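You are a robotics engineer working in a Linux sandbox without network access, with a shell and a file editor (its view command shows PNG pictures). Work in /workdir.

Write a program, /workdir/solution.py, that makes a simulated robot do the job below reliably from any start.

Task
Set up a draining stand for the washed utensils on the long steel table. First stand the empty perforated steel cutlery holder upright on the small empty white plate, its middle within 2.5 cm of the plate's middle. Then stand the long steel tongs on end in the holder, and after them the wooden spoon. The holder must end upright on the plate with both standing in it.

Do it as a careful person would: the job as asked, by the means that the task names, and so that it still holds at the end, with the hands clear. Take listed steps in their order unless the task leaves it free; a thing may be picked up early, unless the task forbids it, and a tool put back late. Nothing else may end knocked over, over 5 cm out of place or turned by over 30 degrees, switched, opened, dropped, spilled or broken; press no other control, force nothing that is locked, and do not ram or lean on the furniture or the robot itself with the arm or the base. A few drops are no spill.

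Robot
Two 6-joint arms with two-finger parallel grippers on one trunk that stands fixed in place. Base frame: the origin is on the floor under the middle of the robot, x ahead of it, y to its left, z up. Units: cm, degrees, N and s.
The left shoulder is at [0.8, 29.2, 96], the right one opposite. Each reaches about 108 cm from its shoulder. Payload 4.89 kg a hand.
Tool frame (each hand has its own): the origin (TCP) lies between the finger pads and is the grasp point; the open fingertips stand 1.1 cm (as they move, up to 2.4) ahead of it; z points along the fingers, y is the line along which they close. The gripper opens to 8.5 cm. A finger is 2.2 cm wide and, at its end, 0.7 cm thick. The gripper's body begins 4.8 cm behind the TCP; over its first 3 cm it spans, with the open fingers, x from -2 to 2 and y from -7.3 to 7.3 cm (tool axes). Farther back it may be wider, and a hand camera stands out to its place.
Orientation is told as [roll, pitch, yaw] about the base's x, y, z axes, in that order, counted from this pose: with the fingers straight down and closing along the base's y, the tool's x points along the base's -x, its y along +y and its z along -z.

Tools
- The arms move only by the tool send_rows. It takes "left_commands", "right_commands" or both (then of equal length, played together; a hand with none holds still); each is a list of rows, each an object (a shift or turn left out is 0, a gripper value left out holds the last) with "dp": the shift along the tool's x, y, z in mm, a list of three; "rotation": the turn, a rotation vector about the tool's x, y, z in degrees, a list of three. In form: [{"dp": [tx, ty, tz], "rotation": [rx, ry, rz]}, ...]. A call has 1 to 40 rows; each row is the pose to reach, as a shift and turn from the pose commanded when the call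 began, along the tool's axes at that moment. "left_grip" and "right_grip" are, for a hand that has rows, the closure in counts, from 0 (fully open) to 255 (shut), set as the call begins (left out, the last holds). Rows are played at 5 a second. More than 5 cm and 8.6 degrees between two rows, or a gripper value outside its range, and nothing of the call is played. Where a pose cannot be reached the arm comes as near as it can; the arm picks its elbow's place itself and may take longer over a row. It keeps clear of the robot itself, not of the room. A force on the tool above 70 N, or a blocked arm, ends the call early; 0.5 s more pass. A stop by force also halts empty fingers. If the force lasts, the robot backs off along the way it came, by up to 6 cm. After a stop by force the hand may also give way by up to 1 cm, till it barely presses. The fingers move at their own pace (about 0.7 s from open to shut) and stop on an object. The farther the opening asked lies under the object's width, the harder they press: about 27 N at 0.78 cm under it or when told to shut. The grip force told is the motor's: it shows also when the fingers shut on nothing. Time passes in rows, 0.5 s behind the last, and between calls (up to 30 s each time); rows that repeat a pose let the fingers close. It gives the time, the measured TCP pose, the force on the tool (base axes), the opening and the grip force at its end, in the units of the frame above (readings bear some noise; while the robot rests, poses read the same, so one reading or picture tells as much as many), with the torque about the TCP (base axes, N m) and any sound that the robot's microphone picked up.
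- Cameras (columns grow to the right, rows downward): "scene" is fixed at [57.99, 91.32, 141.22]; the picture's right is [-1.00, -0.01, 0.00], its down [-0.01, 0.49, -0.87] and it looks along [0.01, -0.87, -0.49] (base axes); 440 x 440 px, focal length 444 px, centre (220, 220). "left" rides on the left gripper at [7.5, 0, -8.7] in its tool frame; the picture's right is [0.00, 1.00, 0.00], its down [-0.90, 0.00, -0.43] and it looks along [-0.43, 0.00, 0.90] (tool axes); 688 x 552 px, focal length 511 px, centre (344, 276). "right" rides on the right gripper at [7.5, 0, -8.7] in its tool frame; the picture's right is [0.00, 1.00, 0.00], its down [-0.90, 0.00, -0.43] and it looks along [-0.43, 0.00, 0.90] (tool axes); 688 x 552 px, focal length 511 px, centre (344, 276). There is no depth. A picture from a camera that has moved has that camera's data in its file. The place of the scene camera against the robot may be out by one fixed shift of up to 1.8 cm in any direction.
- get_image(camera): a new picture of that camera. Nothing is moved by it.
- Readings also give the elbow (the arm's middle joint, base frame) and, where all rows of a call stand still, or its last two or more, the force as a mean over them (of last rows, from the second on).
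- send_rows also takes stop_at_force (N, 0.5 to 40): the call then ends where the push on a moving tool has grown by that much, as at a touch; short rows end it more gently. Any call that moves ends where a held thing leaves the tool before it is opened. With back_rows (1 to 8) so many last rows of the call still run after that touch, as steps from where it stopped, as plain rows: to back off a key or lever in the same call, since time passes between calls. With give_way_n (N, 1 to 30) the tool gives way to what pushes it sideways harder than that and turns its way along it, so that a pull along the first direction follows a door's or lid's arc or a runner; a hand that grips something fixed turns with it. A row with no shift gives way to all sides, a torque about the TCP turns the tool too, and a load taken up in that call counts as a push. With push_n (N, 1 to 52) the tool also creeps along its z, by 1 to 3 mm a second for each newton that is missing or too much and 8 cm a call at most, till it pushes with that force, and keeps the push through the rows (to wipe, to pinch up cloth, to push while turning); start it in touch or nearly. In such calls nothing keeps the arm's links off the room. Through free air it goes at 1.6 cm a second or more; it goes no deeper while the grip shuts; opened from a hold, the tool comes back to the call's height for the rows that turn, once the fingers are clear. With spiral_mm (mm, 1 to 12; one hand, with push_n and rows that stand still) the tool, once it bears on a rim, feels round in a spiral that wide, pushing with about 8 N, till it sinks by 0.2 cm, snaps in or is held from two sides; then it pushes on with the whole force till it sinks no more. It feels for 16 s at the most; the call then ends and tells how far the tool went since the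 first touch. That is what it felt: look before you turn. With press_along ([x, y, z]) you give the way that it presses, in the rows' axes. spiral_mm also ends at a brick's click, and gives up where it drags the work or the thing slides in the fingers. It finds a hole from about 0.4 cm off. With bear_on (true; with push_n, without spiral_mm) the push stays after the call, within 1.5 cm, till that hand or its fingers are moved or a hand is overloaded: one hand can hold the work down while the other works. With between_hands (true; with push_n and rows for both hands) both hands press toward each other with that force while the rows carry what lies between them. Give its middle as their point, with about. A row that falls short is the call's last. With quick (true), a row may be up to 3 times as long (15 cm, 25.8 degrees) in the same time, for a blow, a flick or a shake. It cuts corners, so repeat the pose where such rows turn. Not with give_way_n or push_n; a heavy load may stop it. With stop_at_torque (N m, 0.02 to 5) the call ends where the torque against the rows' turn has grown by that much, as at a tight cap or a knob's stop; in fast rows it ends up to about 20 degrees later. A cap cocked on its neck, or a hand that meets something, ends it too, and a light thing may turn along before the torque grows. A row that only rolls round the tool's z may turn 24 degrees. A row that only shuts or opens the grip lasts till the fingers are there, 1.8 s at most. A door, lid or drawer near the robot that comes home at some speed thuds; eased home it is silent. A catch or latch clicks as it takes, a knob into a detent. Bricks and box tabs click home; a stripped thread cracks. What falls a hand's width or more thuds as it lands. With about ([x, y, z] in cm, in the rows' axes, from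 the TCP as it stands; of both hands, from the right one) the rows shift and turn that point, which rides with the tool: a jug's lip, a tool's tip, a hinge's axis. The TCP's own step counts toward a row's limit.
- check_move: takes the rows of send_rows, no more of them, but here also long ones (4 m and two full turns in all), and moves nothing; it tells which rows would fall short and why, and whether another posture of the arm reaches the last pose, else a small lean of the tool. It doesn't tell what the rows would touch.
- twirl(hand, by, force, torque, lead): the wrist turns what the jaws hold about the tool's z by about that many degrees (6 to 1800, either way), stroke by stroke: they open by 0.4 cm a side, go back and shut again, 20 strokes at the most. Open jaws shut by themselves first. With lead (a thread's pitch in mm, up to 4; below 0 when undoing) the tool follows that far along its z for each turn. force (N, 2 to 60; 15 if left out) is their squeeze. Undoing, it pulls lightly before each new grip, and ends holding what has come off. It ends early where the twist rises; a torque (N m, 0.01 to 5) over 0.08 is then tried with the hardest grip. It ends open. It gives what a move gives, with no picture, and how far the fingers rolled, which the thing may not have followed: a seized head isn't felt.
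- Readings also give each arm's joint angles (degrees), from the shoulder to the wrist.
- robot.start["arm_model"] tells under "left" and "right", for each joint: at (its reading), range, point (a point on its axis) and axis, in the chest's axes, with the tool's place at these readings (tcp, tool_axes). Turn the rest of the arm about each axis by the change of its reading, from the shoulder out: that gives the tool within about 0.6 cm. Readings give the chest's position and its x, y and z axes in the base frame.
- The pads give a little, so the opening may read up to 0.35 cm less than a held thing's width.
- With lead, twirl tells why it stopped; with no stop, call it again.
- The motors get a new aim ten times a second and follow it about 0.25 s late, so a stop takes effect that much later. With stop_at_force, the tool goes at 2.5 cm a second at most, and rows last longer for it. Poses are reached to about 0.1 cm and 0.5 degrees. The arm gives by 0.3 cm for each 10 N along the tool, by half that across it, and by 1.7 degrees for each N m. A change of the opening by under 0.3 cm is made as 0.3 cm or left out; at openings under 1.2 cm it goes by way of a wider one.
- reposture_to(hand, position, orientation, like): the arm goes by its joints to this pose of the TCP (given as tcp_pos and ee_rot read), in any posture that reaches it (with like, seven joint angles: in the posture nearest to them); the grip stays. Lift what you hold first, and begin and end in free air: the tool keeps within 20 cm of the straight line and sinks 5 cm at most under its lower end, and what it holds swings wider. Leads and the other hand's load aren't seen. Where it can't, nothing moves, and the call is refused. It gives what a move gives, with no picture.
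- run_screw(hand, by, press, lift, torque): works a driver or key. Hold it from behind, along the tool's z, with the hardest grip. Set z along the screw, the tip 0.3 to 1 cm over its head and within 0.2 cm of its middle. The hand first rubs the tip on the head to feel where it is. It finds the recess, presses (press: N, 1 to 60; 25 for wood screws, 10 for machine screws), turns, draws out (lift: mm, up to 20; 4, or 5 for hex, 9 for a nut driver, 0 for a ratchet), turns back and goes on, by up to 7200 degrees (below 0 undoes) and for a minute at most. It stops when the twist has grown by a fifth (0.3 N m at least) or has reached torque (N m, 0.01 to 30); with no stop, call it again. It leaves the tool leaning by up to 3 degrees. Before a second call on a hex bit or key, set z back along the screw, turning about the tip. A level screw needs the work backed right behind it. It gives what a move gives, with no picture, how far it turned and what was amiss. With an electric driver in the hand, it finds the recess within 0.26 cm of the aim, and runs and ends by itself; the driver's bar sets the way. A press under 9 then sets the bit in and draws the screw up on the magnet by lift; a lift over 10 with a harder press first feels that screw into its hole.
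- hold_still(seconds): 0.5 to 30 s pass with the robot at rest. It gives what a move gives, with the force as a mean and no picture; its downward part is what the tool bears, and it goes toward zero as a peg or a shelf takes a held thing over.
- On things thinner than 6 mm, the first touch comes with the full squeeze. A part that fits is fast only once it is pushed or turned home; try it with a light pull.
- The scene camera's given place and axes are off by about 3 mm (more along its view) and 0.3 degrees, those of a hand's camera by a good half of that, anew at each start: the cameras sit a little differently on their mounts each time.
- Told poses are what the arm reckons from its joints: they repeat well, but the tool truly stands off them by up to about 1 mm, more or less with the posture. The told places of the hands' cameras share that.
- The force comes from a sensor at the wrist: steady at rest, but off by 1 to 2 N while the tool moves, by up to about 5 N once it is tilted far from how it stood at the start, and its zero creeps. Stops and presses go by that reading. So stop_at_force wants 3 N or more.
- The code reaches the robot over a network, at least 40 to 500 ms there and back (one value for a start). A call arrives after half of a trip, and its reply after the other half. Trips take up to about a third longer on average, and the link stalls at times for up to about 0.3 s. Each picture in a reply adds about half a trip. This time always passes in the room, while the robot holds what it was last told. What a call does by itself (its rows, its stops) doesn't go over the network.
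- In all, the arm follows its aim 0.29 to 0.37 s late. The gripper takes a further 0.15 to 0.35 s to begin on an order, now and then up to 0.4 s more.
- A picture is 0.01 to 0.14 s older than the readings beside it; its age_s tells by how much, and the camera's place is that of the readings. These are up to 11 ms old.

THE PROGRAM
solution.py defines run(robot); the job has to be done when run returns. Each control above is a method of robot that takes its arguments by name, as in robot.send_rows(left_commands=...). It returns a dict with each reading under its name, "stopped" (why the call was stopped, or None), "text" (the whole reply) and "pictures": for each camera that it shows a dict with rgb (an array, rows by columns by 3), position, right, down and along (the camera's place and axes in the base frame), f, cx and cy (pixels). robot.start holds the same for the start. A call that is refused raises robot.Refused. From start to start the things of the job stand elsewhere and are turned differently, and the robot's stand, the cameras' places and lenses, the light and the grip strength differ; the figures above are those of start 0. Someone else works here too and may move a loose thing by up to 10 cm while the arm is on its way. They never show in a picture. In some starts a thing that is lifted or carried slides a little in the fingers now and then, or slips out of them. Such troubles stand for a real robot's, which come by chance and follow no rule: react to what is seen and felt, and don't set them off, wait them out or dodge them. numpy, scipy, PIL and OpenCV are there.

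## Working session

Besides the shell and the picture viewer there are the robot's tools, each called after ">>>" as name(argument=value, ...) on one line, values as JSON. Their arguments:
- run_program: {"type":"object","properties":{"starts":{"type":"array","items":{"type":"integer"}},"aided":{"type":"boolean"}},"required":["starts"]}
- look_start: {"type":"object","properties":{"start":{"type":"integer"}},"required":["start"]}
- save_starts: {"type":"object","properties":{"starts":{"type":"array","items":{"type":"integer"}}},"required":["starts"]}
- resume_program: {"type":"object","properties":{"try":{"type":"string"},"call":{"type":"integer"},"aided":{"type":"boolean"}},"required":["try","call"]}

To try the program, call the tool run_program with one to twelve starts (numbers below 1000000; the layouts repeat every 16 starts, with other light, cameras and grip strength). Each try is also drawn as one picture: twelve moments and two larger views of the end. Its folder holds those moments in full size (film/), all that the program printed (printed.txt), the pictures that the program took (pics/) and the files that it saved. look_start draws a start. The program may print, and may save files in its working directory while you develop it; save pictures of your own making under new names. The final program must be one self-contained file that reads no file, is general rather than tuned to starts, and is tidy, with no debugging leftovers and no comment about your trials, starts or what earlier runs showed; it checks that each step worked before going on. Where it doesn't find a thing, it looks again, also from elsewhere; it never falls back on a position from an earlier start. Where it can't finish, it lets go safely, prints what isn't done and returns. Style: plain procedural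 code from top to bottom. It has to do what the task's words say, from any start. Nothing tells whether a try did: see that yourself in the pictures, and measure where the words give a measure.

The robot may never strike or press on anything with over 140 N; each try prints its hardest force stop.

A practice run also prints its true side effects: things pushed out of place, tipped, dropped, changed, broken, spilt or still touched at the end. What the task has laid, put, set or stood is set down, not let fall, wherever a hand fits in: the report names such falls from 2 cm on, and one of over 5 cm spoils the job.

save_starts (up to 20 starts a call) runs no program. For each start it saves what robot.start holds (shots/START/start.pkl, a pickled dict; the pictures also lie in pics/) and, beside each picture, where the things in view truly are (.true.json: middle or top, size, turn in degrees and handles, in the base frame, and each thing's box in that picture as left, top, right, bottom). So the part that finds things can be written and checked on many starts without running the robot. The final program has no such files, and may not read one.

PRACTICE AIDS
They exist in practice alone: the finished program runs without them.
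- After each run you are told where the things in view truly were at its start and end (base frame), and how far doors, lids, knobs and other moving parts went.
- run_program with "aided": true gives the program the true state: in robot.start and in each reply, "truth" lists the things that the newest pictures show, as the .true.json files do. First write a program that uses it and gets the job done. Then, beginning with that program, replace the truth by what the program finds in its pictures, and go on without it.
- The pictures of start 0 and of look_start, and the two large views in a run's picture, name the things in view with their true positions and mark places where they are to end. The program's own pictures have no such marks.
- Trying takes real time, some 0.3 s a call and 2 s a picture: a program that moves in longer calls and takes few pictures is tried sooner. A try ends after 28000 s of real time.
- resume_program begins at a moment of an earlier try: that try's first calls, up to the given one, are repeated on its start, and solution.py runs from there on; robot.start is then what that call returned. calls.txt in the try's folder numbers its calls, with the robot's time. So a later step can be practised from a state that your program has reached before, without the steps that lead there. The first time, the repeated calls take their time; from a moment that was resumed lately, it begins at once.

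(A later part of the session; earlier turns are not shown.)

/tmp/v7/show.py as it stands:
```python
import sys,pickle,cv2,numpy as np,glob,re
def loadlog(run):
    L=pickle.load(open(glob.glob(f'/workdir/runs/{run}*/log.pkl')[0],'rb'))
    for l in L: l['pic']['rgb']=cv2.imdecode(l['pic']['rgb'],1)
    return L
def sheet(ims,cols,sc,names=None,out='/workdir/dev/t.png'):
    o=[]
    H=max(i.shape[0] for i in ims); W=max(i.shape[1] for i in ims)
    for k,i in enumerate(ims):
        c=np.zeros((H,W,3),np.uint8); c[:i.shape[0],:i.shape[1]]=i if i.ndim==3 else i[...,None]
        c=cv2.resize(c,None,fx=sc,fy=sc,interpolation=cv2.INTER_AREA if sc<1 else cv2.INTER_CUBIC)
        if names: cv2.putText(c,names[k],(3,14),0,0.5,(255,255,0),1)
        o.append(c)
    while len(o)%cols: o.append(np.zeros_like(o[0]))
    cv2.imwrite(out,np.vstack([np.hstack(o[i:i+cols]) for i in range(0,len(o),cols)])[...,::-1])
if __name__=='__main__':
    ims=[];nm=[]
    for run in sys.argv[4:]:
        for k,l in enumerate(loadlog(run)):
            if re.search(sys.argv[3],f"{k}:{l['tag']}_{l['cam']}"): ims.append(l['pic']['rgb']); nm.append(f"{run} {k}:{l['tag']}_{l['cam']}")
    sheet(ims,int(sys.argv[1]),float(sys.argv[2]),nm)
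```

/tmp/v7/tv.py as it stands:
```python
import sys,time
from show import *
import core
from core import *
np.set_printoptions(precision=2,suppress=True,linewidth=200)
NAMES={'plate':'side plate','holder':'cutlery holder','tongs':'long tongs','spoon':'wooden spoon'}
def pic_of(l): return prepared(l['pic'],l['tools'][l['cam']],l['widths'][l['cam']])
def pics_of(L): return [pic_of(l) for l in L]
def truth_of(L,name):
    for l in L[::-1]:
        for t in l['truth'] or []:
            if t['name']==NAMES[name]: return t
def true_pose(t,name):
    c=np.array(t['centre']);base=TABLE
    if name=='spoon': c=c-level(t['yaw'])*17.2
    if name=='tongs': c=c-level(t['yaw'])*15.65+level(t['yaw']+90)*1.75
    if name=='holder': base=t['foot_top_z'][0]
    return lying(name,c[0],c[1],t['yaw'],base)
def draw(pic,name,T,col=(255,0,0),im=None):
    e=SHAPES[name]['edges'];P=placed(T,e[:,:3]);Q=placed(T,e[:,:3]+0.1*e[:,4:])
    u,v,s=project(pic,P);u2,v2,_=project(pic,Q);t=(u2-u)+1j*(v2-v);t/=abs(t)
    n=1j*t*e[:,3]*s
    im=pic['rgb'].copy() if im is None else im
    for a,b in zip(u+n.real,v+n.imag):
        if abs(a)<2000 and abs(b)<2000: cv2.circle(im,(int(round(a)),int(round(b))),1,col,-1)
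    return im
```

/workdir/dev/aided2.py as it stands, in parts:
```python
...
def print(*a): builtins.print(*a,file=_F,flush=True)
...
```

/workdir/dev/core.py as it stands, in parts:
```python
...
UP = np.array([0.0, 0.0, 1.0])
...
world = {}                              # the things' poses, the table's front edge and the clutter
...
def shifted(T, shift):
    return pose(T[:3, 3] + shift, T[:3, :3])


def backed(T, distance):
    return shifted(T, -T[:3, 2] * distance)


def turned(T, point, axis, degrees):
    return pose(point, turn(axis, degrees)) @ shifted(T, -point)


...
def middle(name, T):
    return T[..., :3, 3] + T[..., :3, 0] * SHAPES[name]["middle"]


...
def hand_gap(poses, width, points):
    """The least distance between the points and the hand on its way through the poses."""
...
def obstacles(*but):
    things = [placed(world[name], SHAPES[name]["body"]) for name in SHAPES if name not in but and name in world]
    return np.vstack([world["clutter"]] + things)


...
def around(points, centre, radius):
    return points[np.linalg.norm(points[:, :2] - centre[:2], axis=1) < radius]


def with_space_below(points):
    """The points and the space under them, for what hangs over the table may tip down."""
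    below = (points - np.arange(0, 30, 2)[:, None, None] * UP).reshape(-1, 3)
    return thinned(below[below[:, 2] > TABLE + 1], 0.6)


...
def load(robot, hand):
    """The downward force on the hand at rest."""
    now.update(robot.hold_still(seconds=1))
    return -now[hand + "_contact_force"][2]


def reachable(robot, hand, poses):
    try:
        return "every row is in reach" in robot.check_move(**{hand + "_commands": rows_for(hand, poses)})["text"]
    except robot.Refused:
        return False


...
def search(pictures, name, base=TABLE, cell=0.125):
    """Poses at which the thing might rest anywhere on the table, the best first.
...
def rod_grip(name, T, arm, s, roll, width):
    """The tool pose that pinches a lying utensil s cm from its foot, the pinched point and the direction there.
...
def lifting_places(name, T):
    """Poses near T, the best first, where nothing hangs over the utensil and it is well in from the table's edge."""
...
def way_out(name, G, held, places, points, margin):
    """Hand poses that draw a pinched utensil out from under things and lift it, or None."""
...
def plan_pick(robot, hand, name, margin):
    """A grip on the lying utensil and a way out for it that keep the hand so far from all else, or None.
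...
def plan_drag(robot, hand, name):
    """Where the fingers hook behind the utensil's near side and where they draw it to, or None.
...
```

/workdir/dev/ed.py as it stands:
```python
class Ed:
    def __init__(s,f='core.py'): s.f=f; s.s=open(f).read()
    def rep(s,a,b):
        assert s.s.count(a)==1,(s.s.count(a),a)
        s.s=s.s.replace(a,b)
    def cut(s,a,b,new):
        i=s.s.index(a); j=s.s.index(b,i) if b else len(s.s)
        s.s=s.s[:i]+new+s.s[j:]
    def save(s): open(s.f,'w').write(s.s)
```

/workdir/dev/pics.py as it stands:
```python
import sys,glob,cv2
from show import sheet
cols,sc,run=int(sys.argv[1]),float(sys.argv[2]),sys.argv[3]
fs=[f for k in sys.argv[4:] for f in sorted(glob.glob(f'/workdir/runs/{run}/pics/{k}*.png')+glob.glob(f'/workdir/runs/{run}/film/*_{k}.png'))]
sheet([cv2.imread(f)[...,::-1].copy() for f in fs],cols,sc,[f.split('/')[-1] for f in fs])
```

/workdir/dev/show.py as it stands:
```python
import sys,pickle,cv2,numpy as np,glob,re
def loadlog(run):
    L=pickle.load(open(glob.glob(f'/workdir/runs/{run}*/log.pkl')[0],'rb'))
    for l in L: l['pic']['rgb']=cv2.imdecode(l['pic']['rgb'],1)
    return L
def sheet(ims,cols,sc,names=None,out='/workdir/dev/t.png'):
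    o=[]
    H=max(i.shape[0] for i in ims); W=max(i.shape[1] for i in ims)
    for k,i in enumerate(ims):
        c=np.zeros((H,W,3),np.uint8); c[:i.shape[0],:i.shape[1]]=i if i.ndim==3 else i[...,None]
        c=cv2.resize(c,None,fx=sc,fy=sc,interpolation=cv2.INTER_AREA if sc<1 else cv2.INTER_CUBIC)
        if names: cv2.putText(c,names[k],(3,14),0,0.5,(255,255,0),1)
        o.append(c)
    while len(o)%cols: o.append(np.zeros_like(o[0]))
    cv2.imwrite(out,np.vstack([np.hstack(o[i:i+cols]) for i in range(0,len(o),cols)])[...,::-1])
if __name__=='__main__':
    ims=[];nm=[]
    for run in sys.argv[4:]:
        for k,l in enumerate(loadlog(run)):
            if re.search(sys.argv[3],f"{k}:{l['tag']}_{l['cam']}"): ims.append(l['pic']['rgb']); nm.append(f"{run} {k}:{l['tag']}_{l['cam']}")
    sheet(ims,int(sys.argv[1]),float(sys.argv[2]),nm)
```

```bash
cd /workdir; grep -v "^  pic" runs/056_start1/out.txt | sed -n 28,95p | cut -c1-175
```

```text
t=51.5 r [67.36, -57.54, 115.32] [15.5, 19.3, -78.7] w 2.44 F [-1.4, -0.2, 1.9]    
t=54.0 r [70.44, -52.1, 101.67] [16.2, 19.3, -78.7] w 2.44 F [-1.9, -0.6, 1.4]    
  fit['tongs'] -> [<[ 72.93 -26.98  85.8 ] x[ 0.21 -0.98  0.  ]>,[0.55]] cpu 0.1 ([74.4, -42.7, 86.3], -77.0, 0, [85.0, 87.6])
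t=56.3 r [72.74, -48.34, 92.57] [16.1, 19.3, -78.7] w 2.44 F [-1.8, -0.8, 1.7]    
  fit['tongs'] -> [<[ 73.59 -26.19  85.8 ] x[ 0.21 -0.98  0.  ]>,[0.55]] cpu 0.1 ([76.2, -40.5, 86.3], -81.0, 0, [85.0, 87.6])
t=59.6 r [74.22, -46.87, 88.95] [16.1, 19.3, -78.7] w 2.44 F [-1.7, -0.8, 1.7] {'stop_at_force': 5}   
t=64.2 r [74.43, -46.53, 87.94] [15.6, 19.2, -78.9] w 2.44 F [-1.4, -0.3, 2.2] {'stop_at_force': 4}  STOP stopped in row 20 (right hand): the force on the tool changed by as m
t=65.2 r [74.43, -46.54, 88.13] [15.7, 19.2, -78.9] w 2.44 F [-1.7, -0.7, 1.6]    
  fit['tongs'] -> [<[ 78.87 -25.17  85.8 ] x[ 0.11 -0.99  0.  ]>,[0.46]] cpu 0.1 ([78.1, -38.2, 86.3], -85.0, 0, [85.0, 87.6])
  reach_down['right', 'tongs'] -> False cpu 0.3 ([78.1, -38.2, 86.3], -85.0, 0, [85.0, 87.6])
t=67.5 r [74.43, -46.54, 88.14] [15.7, 19.2, -78.9] w 2.44 F [-1.8, -0.9, 1.6]    
t=69.3 r [73.66, -48.03, 91.73] [15.7, 19.2, -78.9] w 2.44 F [-1.7, -0.4, 0.7]    
t=72.0 r [68.24, -57.44, 115.41] [15.7, 19.2, -78.9] w 2.44 F [-1.5, -0.4, 1.0]    
t=76.0 r [68.5, -42.0, 125.26] [0.1, -0.4, -0.1] w 8.47 F [-0.2, -0.5, -0.5]    
TRUTH [('long tong', [78.1, -38.2, 86.3], -85.0, 0), ('griddle t', [82.2, -44.5, 99.4], -74.0, 9)] 0.2
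t=77.7 r [65.28, -38.26, 123.92] [-0.1, -5.5, -0.1] w 8.47 F [0.0, 0.0, -0.1]    
t=79.8 r [71.59, -48.16, 126.54] [0.0, 4.1, -0.1] w 8.47 F [0.2, 0.6, -0.2]    
  fit['tongs'] -> [<[ 78.23 -22.61  85.8 ] x[ 0.09 -1.    0.  ]>,[0.51 0.45]] cpu 0.2 ([78.1, -38.2, 86.3], -85.0, 0, [85.0, 87.6])
  locate['right', 'tongs'] -> True cpu 1.5
  plan_pick['right', 'tongs'] -> None cpu 1.5
  reachable['right'] -> True cpu 0.0
  plan_drag['right', 'tongs'] -> [<[ 78.84 -39.63  87.22] x[-0.64  0.02 -0.77]>,<[ 71.74 -39.8   87.22] x[-0.64 -0.06 -0.77]>] cpu 0.2
t=86.3 r [59.67, -39.06, 103.3] [-0.1, -49.8, -1.4] w 4.49 F [-0.3, -0.9, 3.0]    
t=88.3 r [67.39, -39.33, 96.85] [0.4, -50.1, -2.4] w 4.49 F [-1.2, -0.9, 2.7]    
  fit['tongs'] -> [<[ 77.78 -22.35  85.8 ] x[ 0.09 -1.    0.  ]>,[0.59]] cpu 0.1 ([78.1, -38.2, 86.3], -85.0, 0, [85.0, 87.6])
t=90.5 r [74.81, -39.47, 90.47] [-0.4, -50.0, -1.3] w 4.49 F [-1.4, -1.1, 2.7]    
  fit['tongs'] -> [<[ 78.13 -22.48  85.8 ] x[ 0.08 -1.    0.  ]>,[0.54]] cpu 0.1 ([78.1, -38.2, 86.3], -85.0, 0, [85.0, 87.6])
t=93.5 r [76.94, -39.58, 88.8] [-0.2, -50.2, -1.5] w 4.49 F [-0.3, -1.5, 4.7] {'stop_at_force': 5}  STOP stopped in row 10 (right hand): the force on the tool changed by as mu
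t=94.5 r [76.91, -39.57, 88.89] [-0.3, -50.0, -1.3] w 4.49 F [-1.2, -1.1, 2.2]    
  reach_down['right', 'tongs'] -> False cpu 0.2 ([78.3, -38.2, 86.3], -85.0, 0, [85.0, 87.6])
t=96.2 r [73.79, -39.44, 91.41] [-0.4, -50.1, -1.3] w 4.49 F [-0.7, -1.1, 2.0]    
t=98.4 r [57.79, -39.1, 105.06] [-0.2, -49.8, -1.5] w 4.51 F [-0.5, -0.8, 1.9]    
t=101.2 r [68.42, -42.03, 125.31] [0.1, -0.7, -0.2] w 8.52 F [0.4, 0.1, -0.3]    
TRUTH [('long tong', [78.3, -38.2, 86.3], -85.0, 0), ('griddle t', [82.2, -44.5, 99.4], -74.0, 9)] 0.0
t=103.1 r [65.27, -34.06, 123.94] [0.1, -5.6, 0.2] w 8.47 F [0.2, -0.3, -0.2]    
t=105.2 r [71.64, -44.06, 126.43] [0.1, 4.3, 0.2] w 8.52 F [-0.3, 0.4, -0.3]    
  fit['tongs'] -> [<[ 78.64 -22.66  85.8 ] x[ 0.08 -1.    0.  ]>,[0.5  0.46]] cpu 0.2 ([78.3, -38.2, 86.3], -85.0, 0, [85.0, 87.6])
  locate['right', 'tongs'] -> True cpu 1.4
  plan_pick['right', 'tongs'] -> None cpu 1.6
  reachable['right'] -> True cpu 0.0
  plan_drag['right', 'tongs'] -> [<[ 79.03 -40.69  87.22] x[-0.64  0.03 -0.77]>,<[ 71.83 -40.86  87.22] x[-0.64 -0.06 -0.77]>] cpu 0.2
t=111.7 r [59.84, -39.83, 103.35] [-0.2, -49.8, -2.3] w 4.49 F [-0.8, -1.0, 2.9]    
t=113.7 r [67.62, -40.26, 96.82] [0.3, -50.1, -2.7] w 4.49 F [-1.1, -0.7, 2.7]    
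  fit['tongs'] -> [<[ 78.16 -22.44  85.8 ] x[ 0.09 -1.    0.  ]>,[0.58]] cpu 0.1 ([78.3, -38.2, 86.3], -85.0, 0, [85.0, 87.6])
t=115.9 r [75.04, -40.53, 90.48] [-0.4, -49.8, -2.2] w 4.49 F [-1.3, -0.8, 2.4]    
  fit['tongs'] -> [<[ 78.5  -22.51  85.8 ] x[ 0.08 -1.    0.  ]>,[0.52]] cpu 0.1 ([78.3, -38.2, 86.3], -85.0, 0, [85.0, 87.6])
t=118.8 r [77.07, -40.62, 88.81] [-0.1, -49.9, -2.4] w 4.51 F [-0.2, -0.4, 3.5] {'stop_at_force': 5}  STOP stopped in row 10 (right hand): the force on the tool changed by as 
t=119.9 r [77.05, -40.65, 88.89] [-0.2, -49.8, -2.4] w 4.49 F [-0.7, -0.9, 1.9]    
  reach_down['right', 'tongs'] -> False cpu 0.2 ([78.5, -38.2, 86.3], -86.0, 0, [85.0, 87.6])
t=121.5 r [74.01, -40.49, 91.48] [-0.2, -49.9, -2.4] w 4.51 F [-0.4, -1.1, 2.0]    
t=124.0 r [57.83, -39.93, 104.96] [-0.2, -49.9, -2.4] w 4.51 F [-0.2, -1.0, 2.4]    
t=126.8 r [68.39, -42.01, 125.31] [0.3, -0.9, 0.2] w 8.52 F [-0.3, 0.0, -0.2]    
TRUTH [('long tong', [78.5, -38.2, 86.3], -86.0, 0), ('griddle t', [82.2, -44.5, 99.4], -74.0, 9)] 0.2
t=128.7 r [65.39, -34.11, 123.95] [-0.1, -5.4, 0.1] w 8.52 F [0.2, -0.7, 0.2]    
t=130.7 r [71.58, -44.13, 126.42] [0.0, 4.2, -0.1] w 8.52 F [0.0, 0.4, -0.1]    
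  fit['tongs'] -> [<[ 78.99 -22.63  85.8 ] x[ 0.07 -1.    0.  ]>,[0.5  0.45]] cpu 0.2 ([78.5, -38.2, 86.3], -86.0, 0, [85.0, 87.6])
  locate['right', 'tongs'] -> True cpu 1.4
  plan_pick['right', 'tongs'] -> None cpu 1.5
  reachable['right'] -> True cpu 0.0
  plan_drag['right', 'tongs'] -> [<[ 79.33 -40.67  87.17] x[-0.6   0.03 -0.8 ]>,<[ 71.91 -40.83  87.17] x[-0.6  -0.05 -0.8 ]>] cpu 0.2
t=137.2 r [59.29, -39.63, 102.28] [-0.1, -52.7, -2.8] w 4.51 F [-0.9, -0.9, 2.7]    
t=139.2 r [67.45, -40.08, 96.25] [-0.3, -53.0, -2.6] w 4.49 F [-1.4, -1.3, 2.7]    
  fit['tongs'] -> [<[ 78.55 -22.44  85.8 ] x[ 0.08 -1.    0.  ]>,[0.59]] cpu 0.1 ([78.5, -38.2, 86.3], -86.0, 0, [85.0, 87.6])
t=141.4 r [75.2, -40.38, 90.15] [0.3, -53.3, -3.1] w 4.49 F [-1.3, -0.9, 2.8]    
  fit['tongs'] -> [<[ 78.81 -22.47  85.8 ] x[ 0.07 -1.    0.  ]>,[0.51]] cpu 0.1 ([78.5, -38.2, 86.3], -86.0, 0, [85.0, 87.6])
t=144.5 r [78.35, -40.67, 87.78] [0.5, -52.8, -3.3] w 4.51 F [-1.3, -1.0, 3.1] {'stop_at_force': 5}   
t=149.3 r [79.15, -40.6, 87.15] [-0.4, -53.2, -2.6] w 4.51 F [-0.5, -1.1, 3.6] {'stop_at_force': 4}  STOP stopped in row 21 (right hand): the force on the tool changed by as m
t=150.4 r [79.14, -40.63, 87.36] [-0.5, -53.1, -2.5] w 4.51 F [-1.0, -1.0, 2.8]    
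```

```bash
cd /workdir/dev; cat > t25.py <<'E'
import re,glob,numpy as np
lv=lambda a:np.array([np.cos(np.radians(a)),np.sin(np.radians(a))])
for f in sorted(glob.glob('../runs/04[3-5]*/out.txt')+glob.glob('../runs/056*/out.txt')):
    Ls=[l for l in open(f) if not l.startswith('  pic')]
    def err(l):
        m=re.search(r"\[<\[(.*?)\] x\[(.*?)\]>.*\(\[(.*?)\], (.*?),",l)
        if not m: return None
        p,x,c,yaw=np.array(m[1].split(),float),np.array(m[2].split(),float),np.array(m[3].split(','),float),float(m[4])
        foot=c[:2]-lv(yaw)*15.65+lv(yaw+90)*1.75
        return round(float(((p+17*x)[:2]-foot-17*lv(yaw))@lv(yaw+90)),2)
    for i,l in enumerate(Ls):
        if 'plan_drag' in l and 'None' not in l:
            b=[k for k in Ls[:i] if "fit['tongs']" in k][-1]; a=[k for k in Ls[i:i+8] if "fit['tongs']" in k]
            r=[k for k in Ls[i:i+14] if 'reach_down' in k]
            print(f[8:20],err(b),[err(k) for k in a],r and r[0][33:42])
E
python3 t25.py
```

```text
043_start60/ 0.18 [0.34] []
043_start60/ 0.25 [0.4] []
043_start60/ 0.19 [0.34] []
043_start60/ 0.2 [0.34] []
044_start32/ -0.19 [-0.19] []
045_start60/ 0.21 [0.22] []
056_start1/o -0.22 [-0.64, -0.48]  False cp
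056_start1/o -0.18 [-0.47, -0.31]  False cp
056_start1/o -0.17 [-0.43, -0.34]  True cpu
056_start37/ -0.08 [-0.28, -0.23]  True cpu
056_start6/o 0.09 [0.13, 0.01]  True cpu
056_start76/ -0.13 [-0.04, -0.12]  True cpu
```

```bash
cd /workdir/dev; cat > e.py <<'E'
from ed import Ed
e=Ed()
e.rep('''ON_EDGE = 60.0                          # how far the tongs are rolled before they are lifted
''','')
e.rep('''def lifting_places(name, T):
    """Poses near T, the best first, where nothing hangs over the utensil and it is well in from the table's edge."""
    points = obstacles(name)
''','''def lifting_places(name):
    """Level poses just over the table, the best first, with nothing over the utensil and the edge well away."""
    T, points = world[name], obstacles(name)
''')
e.rep("np.stack([dx, dy, 0 * dx], -1)","np.stack([dx, dy, 0 * dx + 2.5], -1)")
e.cut('def plan_pick(','def plan_drag(','''def plan_pick(robot, hand, name, margin):
    """A grip on the lying utensil and a way out for it that keep the hand so far from all else, or None."""
    T, places = world[name], lifting_places(name)
    points = with_space_below(around(obstacles(name), middle(name, T), 38))
    best, width, arms = (18.5, 2.4, (1, -1)) if name == "tongs" else (19.5, 3.6, (0,))
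    options = []
    for arm, s, roll in itertools.product(arms, (0, 1.5, -1.5, 3), (0, 5, -5, 10, -10, 15, -15)):
        G, point, along = rod_grip(name, T, arm, best + s, roll, width)
        gap = hand_gap([backed(G, 30), G], width, points)
        if gap > margin:
            cost = 0.5 * abs(s) + 0.15 * abs(roll) + 0.1 * point[0] - 1.5 * min(gap, 2.5)
            held = np.linalg.inv(shifted(G, UP * 0.15)) @ turned(T, point, along, roll)
            options.append((cost, len(options), G, held))
    for _, _, G, held in sorted(options)[:12]:
        way = way_out(name, G, held, places, points, margin)
        if way and reachable(robot, hand, [backed(G, 30), G] + way):
            return G, width, held, way
    return None


''')
e.rep("for s, slant in itertools.product((17, 18, 19, 20, 21), (35, 43, 47, 50, 53, 57)):","for s, slant, slack in itertools.product((17, 18, 19, 20, 21), (35, 43, 47, 50, 53, 57), (1.0, 0.7)):")
e.rep("corner = point + back * (0.7 + 1.4 *","corner = point + back * (slack + 1.4 *")
e.rep("shifted(G, -back * 0.7)","shifted(G, -back * slack)")
e.rep("options.append((2 * max(s, 18) + 0.03 * slant - 3 * min(gap, 2.2), len(options), G, end))","options.append((2 * max(s, 18) + 0.03 * slant - 3 * min(gap, 2.2) - 6 * slack, len(options), G, end))")
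e.rep('''# "rest" is the height of the origin on the table, "pinch" the opening at which the fingers hold the thing,
# "leans_at" how far from the holder's middle a utensil passes the rim that it leans on.''','''# "rest" is the height of the origin on the table, "pinch" the opening at which the fingers hold the thing,
# "shut" the opening asked for a grip that is firm but doesn't squeeze a utensil out from between the fingertips,
# "leans_at" how far from the holder's middle a utensil passes the rim that it leans on.''')
e.rep('''        channel="grey", rest=0.8, yaws=np.arange(0, 360, 1.0), middle=16.5, pinch=(0.1, 0.6), shut=0.17,
        leans_at=3.5),''','''        channel="grey", rest=0.8, yaws=np.arange(0, 360, 1.0), middle=16.5,
        pinch=(0.1, 0.6), shut=0.17, leans_at=3.5),''')
e.rep('''        channel="wood", rest=0.8, yaws=np.arange(0, 360, 2.0), middle=17.8, pinch=(1.2, 2.0), shut=1.2,
        leans_at=4.3),''','''        channel="wood", rest=0.8, yaws=np.arange(0, 360, 2.0), middle=17.8,
        pinch=(1.2, 2.0), shut=1.2, leans_at=4.3),''')
e.save()
E
python3 e.py; awk 'length>120' core.py; diff core_v7.py core.py; python3 t23.py 039_start59 20;  for r in 032_start40 032_start41 032_start42 032_start44 039_start61; do python3 t23.py $r 1; done
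```

```text
141a142
> # "shut" the opening asked for a grip that is firm but doesn't squeeze a utensil out from between the fingertips,
154c155,156
<         channel="grey", rest=0.8, yaws=np.arange(0, 360, 1.0), middle=16.5, pinch=(0.1, 0.6), leans_at=3.5),
---
>         channel="grey", rest=0.8, yaws=np.arange(0, 360, 1.0), middle=16.5,
>         pinch=(0.1, 0.6), shut=0.17, leans_at=3.5),
160c162,163
<         channel="wood", rest=0.8, yaws=np.arange(0, 360, 2.0), middle=17.8, pinch=(1.2, 2.0), leans_at=4.3),
---
>         channel="wood", rest=0.8, yaws=np.arange(0, 360, 2.0), middle=17.8,
>         pinch=(1.2, 2.0), shut=1.2, leans_at=4.3),
695c698
<     """Poses just over the table, the best first, where nothing hangs over the utensil and it is clear of the edge."""
---
>     """Level poses just over the table, the best first, with nothing over the utensil and the edge well away."""
706c709,710
<     cost += 2 * np.maximum(0, 1.2 - foot_in) + 2 * np.maximum(0, 4 - top_in)
---
>     cost += 2 * np.maximum(0, 1.5 - foot_in) + 2 * np.maximum(0, 4 - top_in)
>     cost += 1.5 * np.maximum(0, world["edge"] + 11 - middle(name, places)[:, 0])
715c719
<         L = place @ np.linalg.inv(world[name]) @ G
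---
>         L = place @ np.linalg.inv(held)
758c762
<     for s, slant in itertools.product((17, 18, 19, 20, 21), (35, 43, 47, 50, 53, 57)):
---
>     for s, slant, slack in itertools.product((17, 18, 19, 20, 21), (35, 43, 47, 50, 53, 57), (1.0, 0.7)):
761c765
<         corner = point + back * (0.7 + 1.4 * np.tan(np.radians(slant))) - UP * 0.75
---
>         corner = point + back * (slack + 1.4 * np.tan(np.radians(slant))) - UP * 0.75
763c767
<         end = place @ np.linalg.inv(T) @ shifted(G, -back * 0.7)
---
>         end = place @ np.linalg.inv(T) @ shifted(G, -back * slack)
767c771
<             options.append((2 * max(s, 18) + 0.03 * slant - 3 * min(gap, 2.2), len(options), G, end))
---
>             options.append((2 * max(s, 18) + 0.03 * slant - 3 * min(gap, 2.2) - 6 * slack, len(options), G, end))
784,785c788,789
<     if not feel(robot, hand, [way[1]], 0.5, 5):
<         feel(robot, hand, [shifted(way[1], -UP * 4)], 0.12, 4)
---
>     if not feel(robot, hand, [way[1]], 0.5, 5) and move(robot, hand, [way[0]], cm=1, degrees=4):
>         feel(robot, hand, [shifted(way[0], -UP * 2)], 0.12, 4)
787c791
<     back_out(robot, hand, UP, CARRY - tool(hand)[2, 3])
---
>     back_out(robot, hand, -tool(hand)[:3, 2], 25)
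806c810
<         grip(robot, hand, 0)
---
>         grip(robot, hand, SHAPES[name]["shut"])
[-5.02  0.04  0.  ] 59.75
0 0 0 roll 15>0 hg 0.8 com 4.0 foot 2.0,-21.8 out 1.7 tg 0.9 gap 1.8 sweep 9.0 9.0 1.8s
5.3 6.1 -11 drag then roll 5>-0 hg 0.6 com 4.2 foot 1.9,-21.8 out 1.6 tg 0.9 gap 2.1 sweep 9.0 9.0 3.7s
7 3 -10 none; 0.9: False 4.6s
4 8 -12 none; 0.9: False 3.7s
6 7 8 none; 0.9: False 4.6s
-1.7 3 -6 roll 0>-0 hg 0.3 com 4.8 foot 2.3,-22.9 out 1.9 tg 0.7 gap 1.7 sweep 9.0 9.0 1.5s
3.4 6.7 -8 drag then roll 5>-0 hg 0.5 com 4.2 foot 1.9,-21.2 out 1.6 tg 0.7 gap 2.0 sweep 9.0 9.0 3.7s
0 8 0 drag then roll 10>0 hg 0.7 com 4.2 foot 1.9,-21.9 out 1.6 tg 0.9 gap 2.1 sweep 9.0 9.0 3.2s
0 8 -12 roll 15>0 hg 0.6 com 4.5 foot 2.5,-23.8 out 2.2 tg 0.9 gap 1.1 sweep 9.0 9.0 1.6s
2 6 10 drag then roll 5>-0 hg 0.6 com 4.2 foot 1.9,-21.9 out 1.6 tg 0.9 gap 2.1 sweep 9.0 9.0 3.6s
2 9 5 drag then roll 10>-0 hg 0.8 com 4.2 foot 1.9,-22.9 out 1.6 tg 1.1 gap 2.2 sweep 9.0 9.0 3.5s
4 4 -12 drag then roll 5>-0 hg 0.6 com 4.2 foot 1.9,-21.9 out 1.6 tg 0.9 gap 2.1 sweep 9.0 9.0 3.7s
1 5 -5 drag then roll 5>-0 hg 0.6 com 4.2 foot 1.9,-21.9 out 1.6 tg 0.9 gap 2.1 sweep 9.0 9.0 3.4s
-2 8 -6 roll 10>0 hg 1.0 com 4.0 foot 2.0,-22.8 out 1.7 tg 1.1 gap 1.4 sweep 9.0 9.0 1.5s
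-2 -4 -10 roll 5>0 hg 1.1 com 4.0 foot 2.0,-23.8 out 1.7 tg 1.4 gap 1.2 sweep 9.0 9.0 1.5s
[-0.02  0.04  0.  ] 64.75
0 0 0 roll 15>0 hg 0.9 com 4.0 foot 1.5,-23.9 out 1.1 tg 1.7 gap 2.0 sweep 9.0 9.0 1.8s
[-5.02 -4.96  0.  ] 59.25
0 0 0 roll 15>0 hg 0.8 com 4.5 foot 2.0,-22.9 out 1.6 tg 1.4 gap 2.0 sweep 9.0 9.0 1.8s
[-0.02 -4.96  0.  ] 64.25
0 0 0 roll 15>0 hg 0.4 com 5.0 foot 2.5,-22.9 out 2.1 tg 1.0 gap 1.9 sweep 9.0 9.0 1.7s
[-0.02  0.04  0.  ] 64.75
0 0 0 roll 15>0 hg 1.0 com 4.0 foot 2.0,-24.8 out 1.7 tg 1.6 gap 1.5 sweep 9.0 9.0 1.8s
[4.98 0.04 0.  ] 69.75
0 0 0 roll 15>0 hg 1.0 com 4.0 foot 1.5,-24.9 out 1.1 tg 2.0 gap 1.2 sweep 9.0 9.0 1.7s
```

```bash
cd /workdir; cp dev/core.py dev/core_v8.py; cp dev/core.py solution.py; python3 -c "import ast;ast.parse(open('solution.py').read())"; wc -l solution.py
```

```text
1012 solution.py
```

>>> run_program(starts=[80,81,82,83,84,85,86,87])

```text
start 80: the program ran to its end; ended at 285 s after 124 calls; force stops 0; side effects: none; picture: runs/057_start80/film.png
truly, at the start (base frame, cm): cutlery holder middle [82.0, 16.2, 91.8], turned 72.0 degrees; side plate middle [75.6, -5.1, 85.9], turned 14.0 degrees; long tongs middle [69.4, -42.7, 86.3], turned -77.0 degrees; wooden spoon middle [71.0, 30.8, 85.8], turned -90.0 degrees
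truly, at the end (base frame, cm): cutlery holder middle [75.6, -5.1, 92.5], turned 57.0 degrees; side plate middle [75.6, -5.1, 85.9], turned 14.0 degrees; long tongs middle [79.4, -6.0, 101.9], turned 14.0 degrees; wooden spoon middle [75.2, 0.2, 101.2], turned 90.0 degrees; griddle turner middle [77.2, -44.5, 99.4], turned -74.0 degrees; serving spoon middle [83.3, -40.7, 100.0], turned 119.0 degrees
truly, parts that move: tongs arm turns from 0 (shut) to 14 (open) degrees: -0 at the start, -0 to -0 on the way, -0 at the end
Done. The holder is 0.2 cm off the plate's middle.

start 81: the program ran to its end; ended at 706 s after 802 calls; force stops 0; side effects: none; picture: runs/057_start81/film.png
truly, at the start (base frame, cm): cutlery holder middle [87.5, 19.7, 91.8], turned 87.0 degrees; side plate middle [81.6, -0.3, 85.9], turned 75.0 degrees; long tongs middle [74.4, -42.7, 86.3], turned -77.0 degrees; wooden spoon middle [76.0, 30.8, 85.8], turned -90.0 degrees
truly, at the end (base frame, cm): cutlery holder middle [81.3, -0.3, 92.5], turned 74.0 degrees; side plate middle [81.6, -0.3, 85.9], turned 75.0 degrees; long tongs middle [85.4, -1.1, 101.8], turned 9.0 degrees; wooden spoon middle [73.6, 30.8, 85.8], turned -82.0 degrees
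truly, parts that move: tongs arm turns from 0 (shut) to 14 (open) degrees: -0 at the start, -0 to -0 on the way, -0 at the end
Not done. Not in place: spoon

start 82: the program ran to its end; ended at 1228 s after 511 calls; force stops 0; side effects: long tongs on the floor; picture: runs/057_start82/film.png
truly, at the start (base frame, cm): cutlery holder middle [87.0, 11.0, 91.8], turned -90.0 degrees; side plate middle [80.5, -15.3, 85.9], turned -84.0 degrees; long tongs middle [74.4, -42.7, 86.3], turned -77.0 degrees; wooden spoon middle [81.6, 36.7, 85.8], turned -85.0 degrees
truly, at the end (base frame, cm): cutlery holder middle [81.1, -15.2, 92.5], turned -99.0 degrees; side plate middle [80.5, -15.3, 85.9], turned -84.0 degrees; long tongs middle [80.2, -69.0, 1.0], turned -81.0 degrees; wooden spoon middle [81.6, 36.7, 85.8], turned -85.0 degrees
truly, parts that move: tongs arm turns from 0 (shut) to 14 (open) degrees: -0 at the start, -0 to -0 on the way, -0 at the end; sanitiser spray trigger turns from 0 (shut) to 20 (open) degrees: -0 at the start, -0 to -0 on the way, -0 at the end
Not done. Not in place: tongs, spoon

start 83: the program ran to its end; ended at 365 s after 157 calls; force stops 0; side effects: none; picture: runs/057_start83/film.png
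truly, at the start (base frame, cm): cutlery holder middle [76.6, 12.7, 91.8], turned 75.0 degrees; side plate middle [74.0, -10.0, 85.9], turned -90.0 degrees; long tongs middle [64.4, -42.7, 86.3], turned -77.0 degrees; wooden spoon middle [64.0, 21.8, 85.8], turned 95.0 degrees
truly, at the end (base frame, cm): cutlery holder middle [74.1, -10.0, 92.5], turned 61.0 degrees; side plate middle [74.0, -10.0, 85.9], turned -90.0 degrees; long tongs middle [78.1, -11.2, 101.8], turned 2.0 degrees; wooden spoon middle [74.2, -4.6, 101.5], turned 76.0 degrees; serving spoon middle [78.4, -40.7, 100.0], turned 119.0 degrees; serving spoon middle [80.0, -37.2, 99.3], turned 136.0 degrees; griddle turner middle [71.3, -45.8, 95.8], turned -74.0 degrees; serving spoon middle [80.8, -43.4, 99.7], turned 92.0 degrees; serving spoon middle [83.7, -34.9, 100.4], turned 99.0 degrees
truly, parts that move: tongs arm turns from 0 (shut) to 14 (open) degrees: -0 at the start, -0 to -0 on the way, -0 at the end
Done. The holder is 0.2 cm off the plate's middle.

start 84: the program ran to its end; ended at 336 s after 136 calls; force stops 0; side effects: none; picture: runs/057_start84/film.png
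truly, at the start (base frame, cm): cutlery holder middle [83.4, 11.3, 91.8], turned 4.0 degrees; side plate middle [80.2, -12.8, 85.9], turned -82.0 degrees; long tongs middle [69.4, -47.7, 86.3], turned -77.0 degrees; wooden spoon middle [71.0, 25.8, 85.8], turned -90.0 degrees
truly, at the end (base frame, cm): cutlery holder middle [80.3, -12.9, 92.5], turned -9.0 degrees; side plate middle [80.2, -12.8, 85.9], turned -82.0 degrees; long tongs middle [84.2, -14.2, 101.8], turned -7.0 degrees; wooden spoon middle [80.2, -7.7, 101.5], turned 75.0 degrees; griddle turner middle [77.2, -49.5, 99.4], turned -74.0 degrees
truly, parts that move: tongs arm turns from 0 (shut) to 14 (open) degrees: -0 at the start, -0 to -0 on the way, -0 at the end
Done. The holder is 0.2 cm off the plate's middle.

start 85: the program ran to its end; ended at 314 s after 127 calls; force stops 0; side effects: none; picture: runs/057_start85/film.png
truly, at the start (base frame, cm): cutlery holder middle [71.5, 9.6, 91.8], turned 18.0 degrees; side plate middle [71.1, -18.1, 85.9], turned 79.0 degrees; long tongs middle [64.4, -47.7, 86.3], turned -77.0 degrees; wooden spoon middle [76.9, 43.8, 85.8], turned -85.0 degrees
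truly, at the end (base frame, cm): cutlery holder middle [71.1, -18.2, 92.5], turned 0.0 degrees; side plate middle [71.1, -18.1, 85.9], turned 79.0 degrees; long tongs middle [74.8, -19.4, 101.9], turned 13.0 degrees; wooden spoon middle [68.7, -23.1, 101.2], turned -110.0 degrees; griddle turner middle [72.2, -49.5, 99.4], turned -74.0 degrees; serving spoon middle [78.4, -45.7, 100.0], turned 119.0 degrees; tongs arm middle [74.9, -14.9, 104.2], turned to -0.0 degrees (shut 0.0, open 14.0); serving spoon middle [80.0, -42.2, 99.3], turned 136.0 degrees; serving spoon middle [80.8, -48.4, 99.7], turned 92.0 degrees; serving spoon middle [83.7, -39.9, 100.4], turned 99.0 degrees
truly, parts that move: tongs arm turns from 0 (shut) to 14 (open) degrees: -0 at the start, -0 to -0 on the way, -0 at the end; sanitiser spray trigger turns from 0 (shut) to 20 (open) degrees: -0 at the start, -0 to -0 on the way, -0 at the end
Done. The holder is 0.1 cm off the plate's middle.

start 86: the program ran to its end; ended at 303 s after 124 calls; force stops 0; side effects: none; picture: runs/057_start86/film.png
truly, at the start (base frame, cm): cutlery holder middle [77.0, 6.0, 91.8], turned -90.0 degrees; side plate middle [67.1, -19.9, 85.9], turned -89.0 degrees; long tongs middle [64.4, -47.7, 86.3], turned -77.0 degrees; wooden spoon middle [66.0, 25.8, 85.8], turned -90.0 degrees
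truly, at the end (base frame, cm): cutlery holder middle [67.2, -19.9, 92.5], turned -104.0 degrees; side plate middle [67.1, -19.9, 85.9], turned -89.0 degrees; long tongs middle [71.0, -21.6, 101.8], turned -6.0 degrees; wooden spoon middle [68.5, -14.8, 101.5], turned 65.0 degrees; tongs arm middle [71.2, -17.2, 104.3], turned to -0.0 degrees (shut 0.0, open 14.0); griddle turner middle [72.2, -49.5, 99.4], turned -74.0 degrees; serving spoon middle [78.4, -45.7, 100.0], turned 119.0 degrees; serving spoon middle [80.0, -42.2, 99.3], turned 136.0 degrees; serving spoon middle [80.8, -48.4, 99.7], turned 92.0 degrees; serving spoon middle [83.7, -39.9, 100.4], turned 99.0 degrees
truly, parts that move: tongs arm turns from 0 (shut) to 14 (open) degrees: -0 at the start, -0 to -0 on the way, -0 at the end
Done. The holder is 0.3 cm off the plate's middle.

start 87: the program ran to its end; ended at 264 s after 124 calls; force stops 0; side effects: none; picture: runs/057_start87/film.png
truly, at the start (base frame, cm): cutlery holder middle [77.0, 11.0, 91.8], turned -90.0 degrees; side plate middle [70.7, -11.8, 85.9], turned -86.0 degrees; long tongs middle [64.4, -42.7, 86.3], turned -77.0 degrees; wooden spoon middle [66.0, 30.8, 85.8], turned -90.0 degrees; serving spoon middle [80.0, -37.3, 99.3], turned 136.0 degrees; serving spoon middle [78.3, -40.7, 100.0], turned 119.0 degrees; griddle turner middle [72.2, -44.5, 99.4], turned -75.0 degrees; serving spoon middle [83.7, -34.9, 100.4], turned 99.0 degrees; serving spoon middle [80.8, -43.4, 99.7], turned 92.0 degrees; serving spoon middle [83.4, -45.7, 100.0], turned -66.0 degrees; stemmed glass middle [86.5, -25.5, 91.8], turned -90.0 degrees
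truly, at the end (base frame, cm): cutlery holder middle [70.2, -11.9, 92.5], turned -104.0 degrees; side plate middle [70.7, -11.8, 85.9], turned -86.0 degrees; long tongs middle [74.1, -13.0, 101.9], turned 16.0 degrees; wooden spoon middle [69.0, -17.2, 101.2], turned -97.0 degrees; griddle turner middle [72.2, -44.5, 99.4], turned -74.0 degrees; serving spoon middle [78.3, -40.7, 100.0], turned 119.0 degrees; serving spoon middle [80.0, -37.3, 99.3], turned 136.0 degrees; serving spoon middle [80.8, -43.4, 99.7], turned 92.0 degrees; tongs arm middle [73.8, -8.5, 104.2], turned to -0.0 degrees (shut 0.0, open 14.0); serving spoon middle [83.7, -34.9, 100.4], turned 99.0 degrees
truly, parts that move: tongs arm turns from 0 (shut) to 14 (open) degrees: -0 at the start, -0 to -0 on the way, -0 at the end
Done. The holder is 0.5 cm off the plate's middle.
```

```bash
cd /workdir; awk '{printf "%s:%s%s ", $1,$2,substr($4,1,1)}' runs/057_start81/calls.txt | cut -c1-2600 | cut -c900-; echo; echo; awk '{printf "%s:%s%s ", $1,$2,substr($4,1,1)}' runs/057_start82/calls.txt | cut -c500-1700; ls runs/057_start82/pics | grep png | tr '\n' ' ' | sed 's/.png//g; s/_right/r/g; s/_left/l/g' | cut -c1-400; echo; ls runs/057_start81/pics | grep png | tr '\n' ' ' | sed 's/.png//g; s/_right/r/g; s/_left/l/g' | cut -c1-500
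```

```text
:161.5s 100:161.6g 101:163.6s 102:163.7g 103:166.6s 104:170.9s 105:171.9s 106:171.9g 107:174.8s 108:176.1s 109:181.4s 110:181.5c 111:190.0s 112:190.1g 113:191.7s 114:200.5s 115:205.7s 116:207.8s 117:211.5s 118:214.0s 119:215.8s 120:215.8g 121:218.6s 122:218.6g 123:225.6s 124:228.8s 125:228.8g 126:230.6s 127:230.6g 128:232.4c 129:232.5c 130:232.6c 131:232.6c 132:232.7c 133:232.7c 134:232.8c 135:232.8c 136:232.9c 137:233.0c 138:233.0c 139:233.1c 140:233.3c 141:235.7s 142:237.6s 143:237.6g 144:239.4s 145:239.5g 146:242.4s 147:246.6s 148:247.5s 149:248.8s 150:249.8s 151:251.5s 152:253.8s 153:254.8s 154:256.7s 155:256.7g 156:258.5s 157:258.5g 158:260.2c 159:260.3c 160:260.3c 161:260.4c 162:260.4c 163:260.5c 164:260.6c 165:260.6c 166:260.7c 167:260.7c 168:260.8c 169:260.9c 170:261.6c 171:261.6c 172:261.7c 173:261.8c 174:261.8c 175:261.9c 176:261.9c 177:262.0c 178:262.1c 179:262.1c 180:262.2c 181:262.2c 182:262.9c 183:263.0c 184:263.1c 185:263.1c 186:263.2c 187:263.3c 188:263.3c 189:263.4c 190:263.4c 191:263.5c 192:263.6c 193:263.6c 194:267.1s 195:270.1s 196:270.1g 197:271.3s 198:271.3g 199:272.7s 200:272.8g 201:274.1s 202:274.2g 203:275.5s 204:275.6g 205:281.7s 206:281.8g 207:282.9s 208:283.0g 209:284.3s 210:284.4g 211:285.8s 212:285.8g 213:287.2s 214:287.2g 215:291.6s 216:291.6g 217:292.8s 218:292.9g 219:294.2s 220:294.3g 221:295.6s 222:295.7g 223:297.1s 224:297.1g 225:305.7s 226:307.4s 227:307.5g 228:309.3s 229:309.3g 230:311.0c 231:311.0c 232:311.1c 233:311.1c 234:311.2c 235:311.3c 236:311.3c 237:311.4c 238:311.4c 239:311.5c 240:311.6c 241:311.6c 242:312.3c 243:312.3c 244:312.4c 245:312.5c 246:312.5c 247:312.6c 248:312.6c 249:312.7c 250:312.7c 251:312.8c 252:312.9c 253:312.9c


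 58:108.2s 59:108.4g 60:111.3s 61:114.6s 62:114.8g 63:116.8s 64:117.1g 65:120.3c 66:124.4s 67:126.9s 68:127.1g 69:129.2s 70:129.4g 71:132.7s 72:137.3s 73:138.4s 74:138.6g 75:145.8s 76:147.7s 77:152.5s 78:153.7s 79:158.3s 80:158.6g 81:160.6s 82:160.8g 83:164.6s 84:164.9g 85:166.8s 86:167.1g 87:172.7s 88:176.8s 89:177.1g 90:179.1s 91:179.4g 92:183.0s 93:183.2g 94:185.3s 95:185.5g 96:189.1s 97:189.4g 98:191.5s 99:191.7g 100:196.8s 101:199.8s 102:200.1g 103:202.3s 104:202.6g 105:207.4s 106:207.7g 107:209.8s 108:210.1g 109:215.0s 110:215.2g 111:217.3s 112:217.6g 113:222.0s 114:225.3s 115:225.6g 116:229.0s 117:229.2g 118:237.3s 119:237.5g 120:239.7s 121:240.0g 122:253.3s 123:253.5g 124:256.6s 125:256.8g 126:274.9s 127:278.8s 128:279.0g 129:281.1s 130:281.4g 131:285.2s 132:285.5g 133:287.5s 134:287.8g 135:293.5s 136:297.6s 137:297.8g 138:299.8s 139:300.1g 140:304.7s 141:304.9g 142:306.9s 143:307.2g 144:311.6s 145:311.9g 146:313.9s 147:314.2g 148:319.2s 149:322.3s 150:322.5g 151:325.0s 152:325.2g 153:330.1s 154:330.4g 155:332.6s 156:332.9g 157:337.8s 158:338.0g 159:340.1s 160:340.4g 161:344.8s 162:348.1s 163:348.3g 164:351.7s 165:352.0g 166:360.2s 167:360.5g 168:362.7s 169:363.0g 170:377.0s
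000l 000r 000_scene 002r 004r 007r 009r 011r 014r 016r 018r 021r 023r 026l 028l 030l 033l 035l 042l 044l 047l 058r 061r 062l 070l 072r 077r 079r 084r 086r 091r 099r 101r 104r 106r 110r 112r 114r 116r 119r 121r 125l 127l 129l 131l 134l 136l 139l 142r 144l 146r 149l 151r 155r 157r 159r 161r 165r 167r 169r 171r 174r 176r 179l 181l 184l 186l 188l 190l 194l 196r 198l 200r 203l 205r 209r 211r 213r 215r 

000l 000r 000_scene 002r 004r 006r 009r 011r 014r 016r 018r 020r 023r 025l 028l 030l 032l 034l 041l 043l 046l 057r 060r 061l 069l 071r 075r 077r 083r 085r 093r 095r 100r 102r 114r 116r 121r 123r 128r 135l 145l 148r 151l 154l 170l 172l 183l 185l 225r 227r 229r 232r 234r 236r 238r 240r 242r 244r 247l 249l 251l 253l 255l 259l 261l 300r 302r 305r 307r 309r 311r 313r 315r 317r 319r 322l 324l 326l 328l 330l 333l 335l 375r 377r 379r 381r 383r 386r 388r 390r 392r 394r 396l 398l 400l 402l 404l 408l 410l 
```

View /workdir/runs/057_start81/film.png

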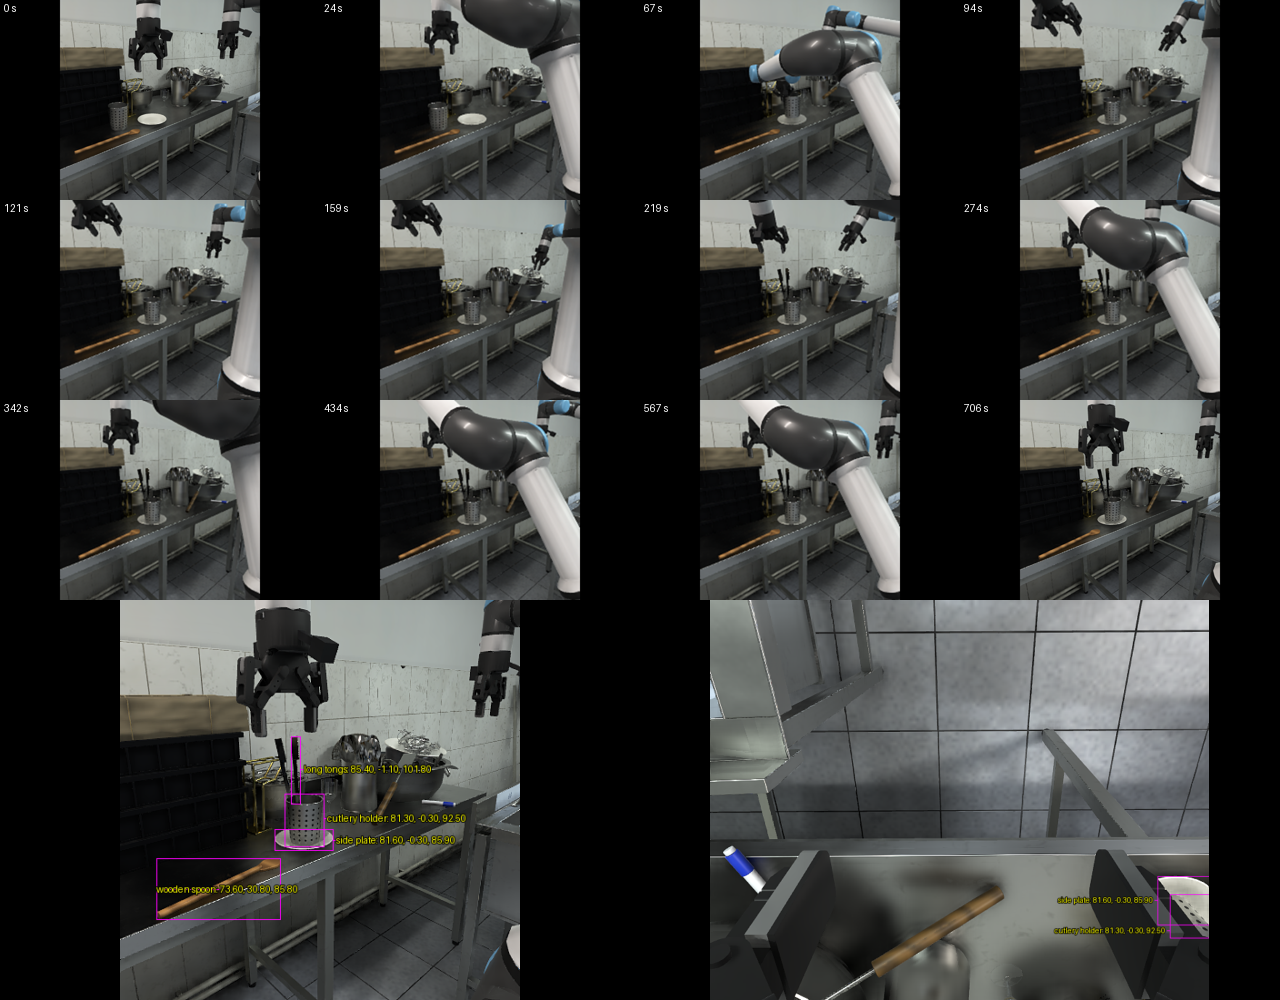

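```bash
cd /workdir/dev; python3 pics.py 3 0.55 057_start82 079 084 086 091 099 101 >/dev/null; python3 - <<'E'
import json
for k in ('084','086','091'):
    print(json.load(open(f'/workdir/runs/057_start82/pics/{k}_right.json'))['position'])
E
```

```text
[67.82, -47.56, 112.1]
[69.57, -44.04, 103.0]
[70.64, -42.14, 98.53]
```

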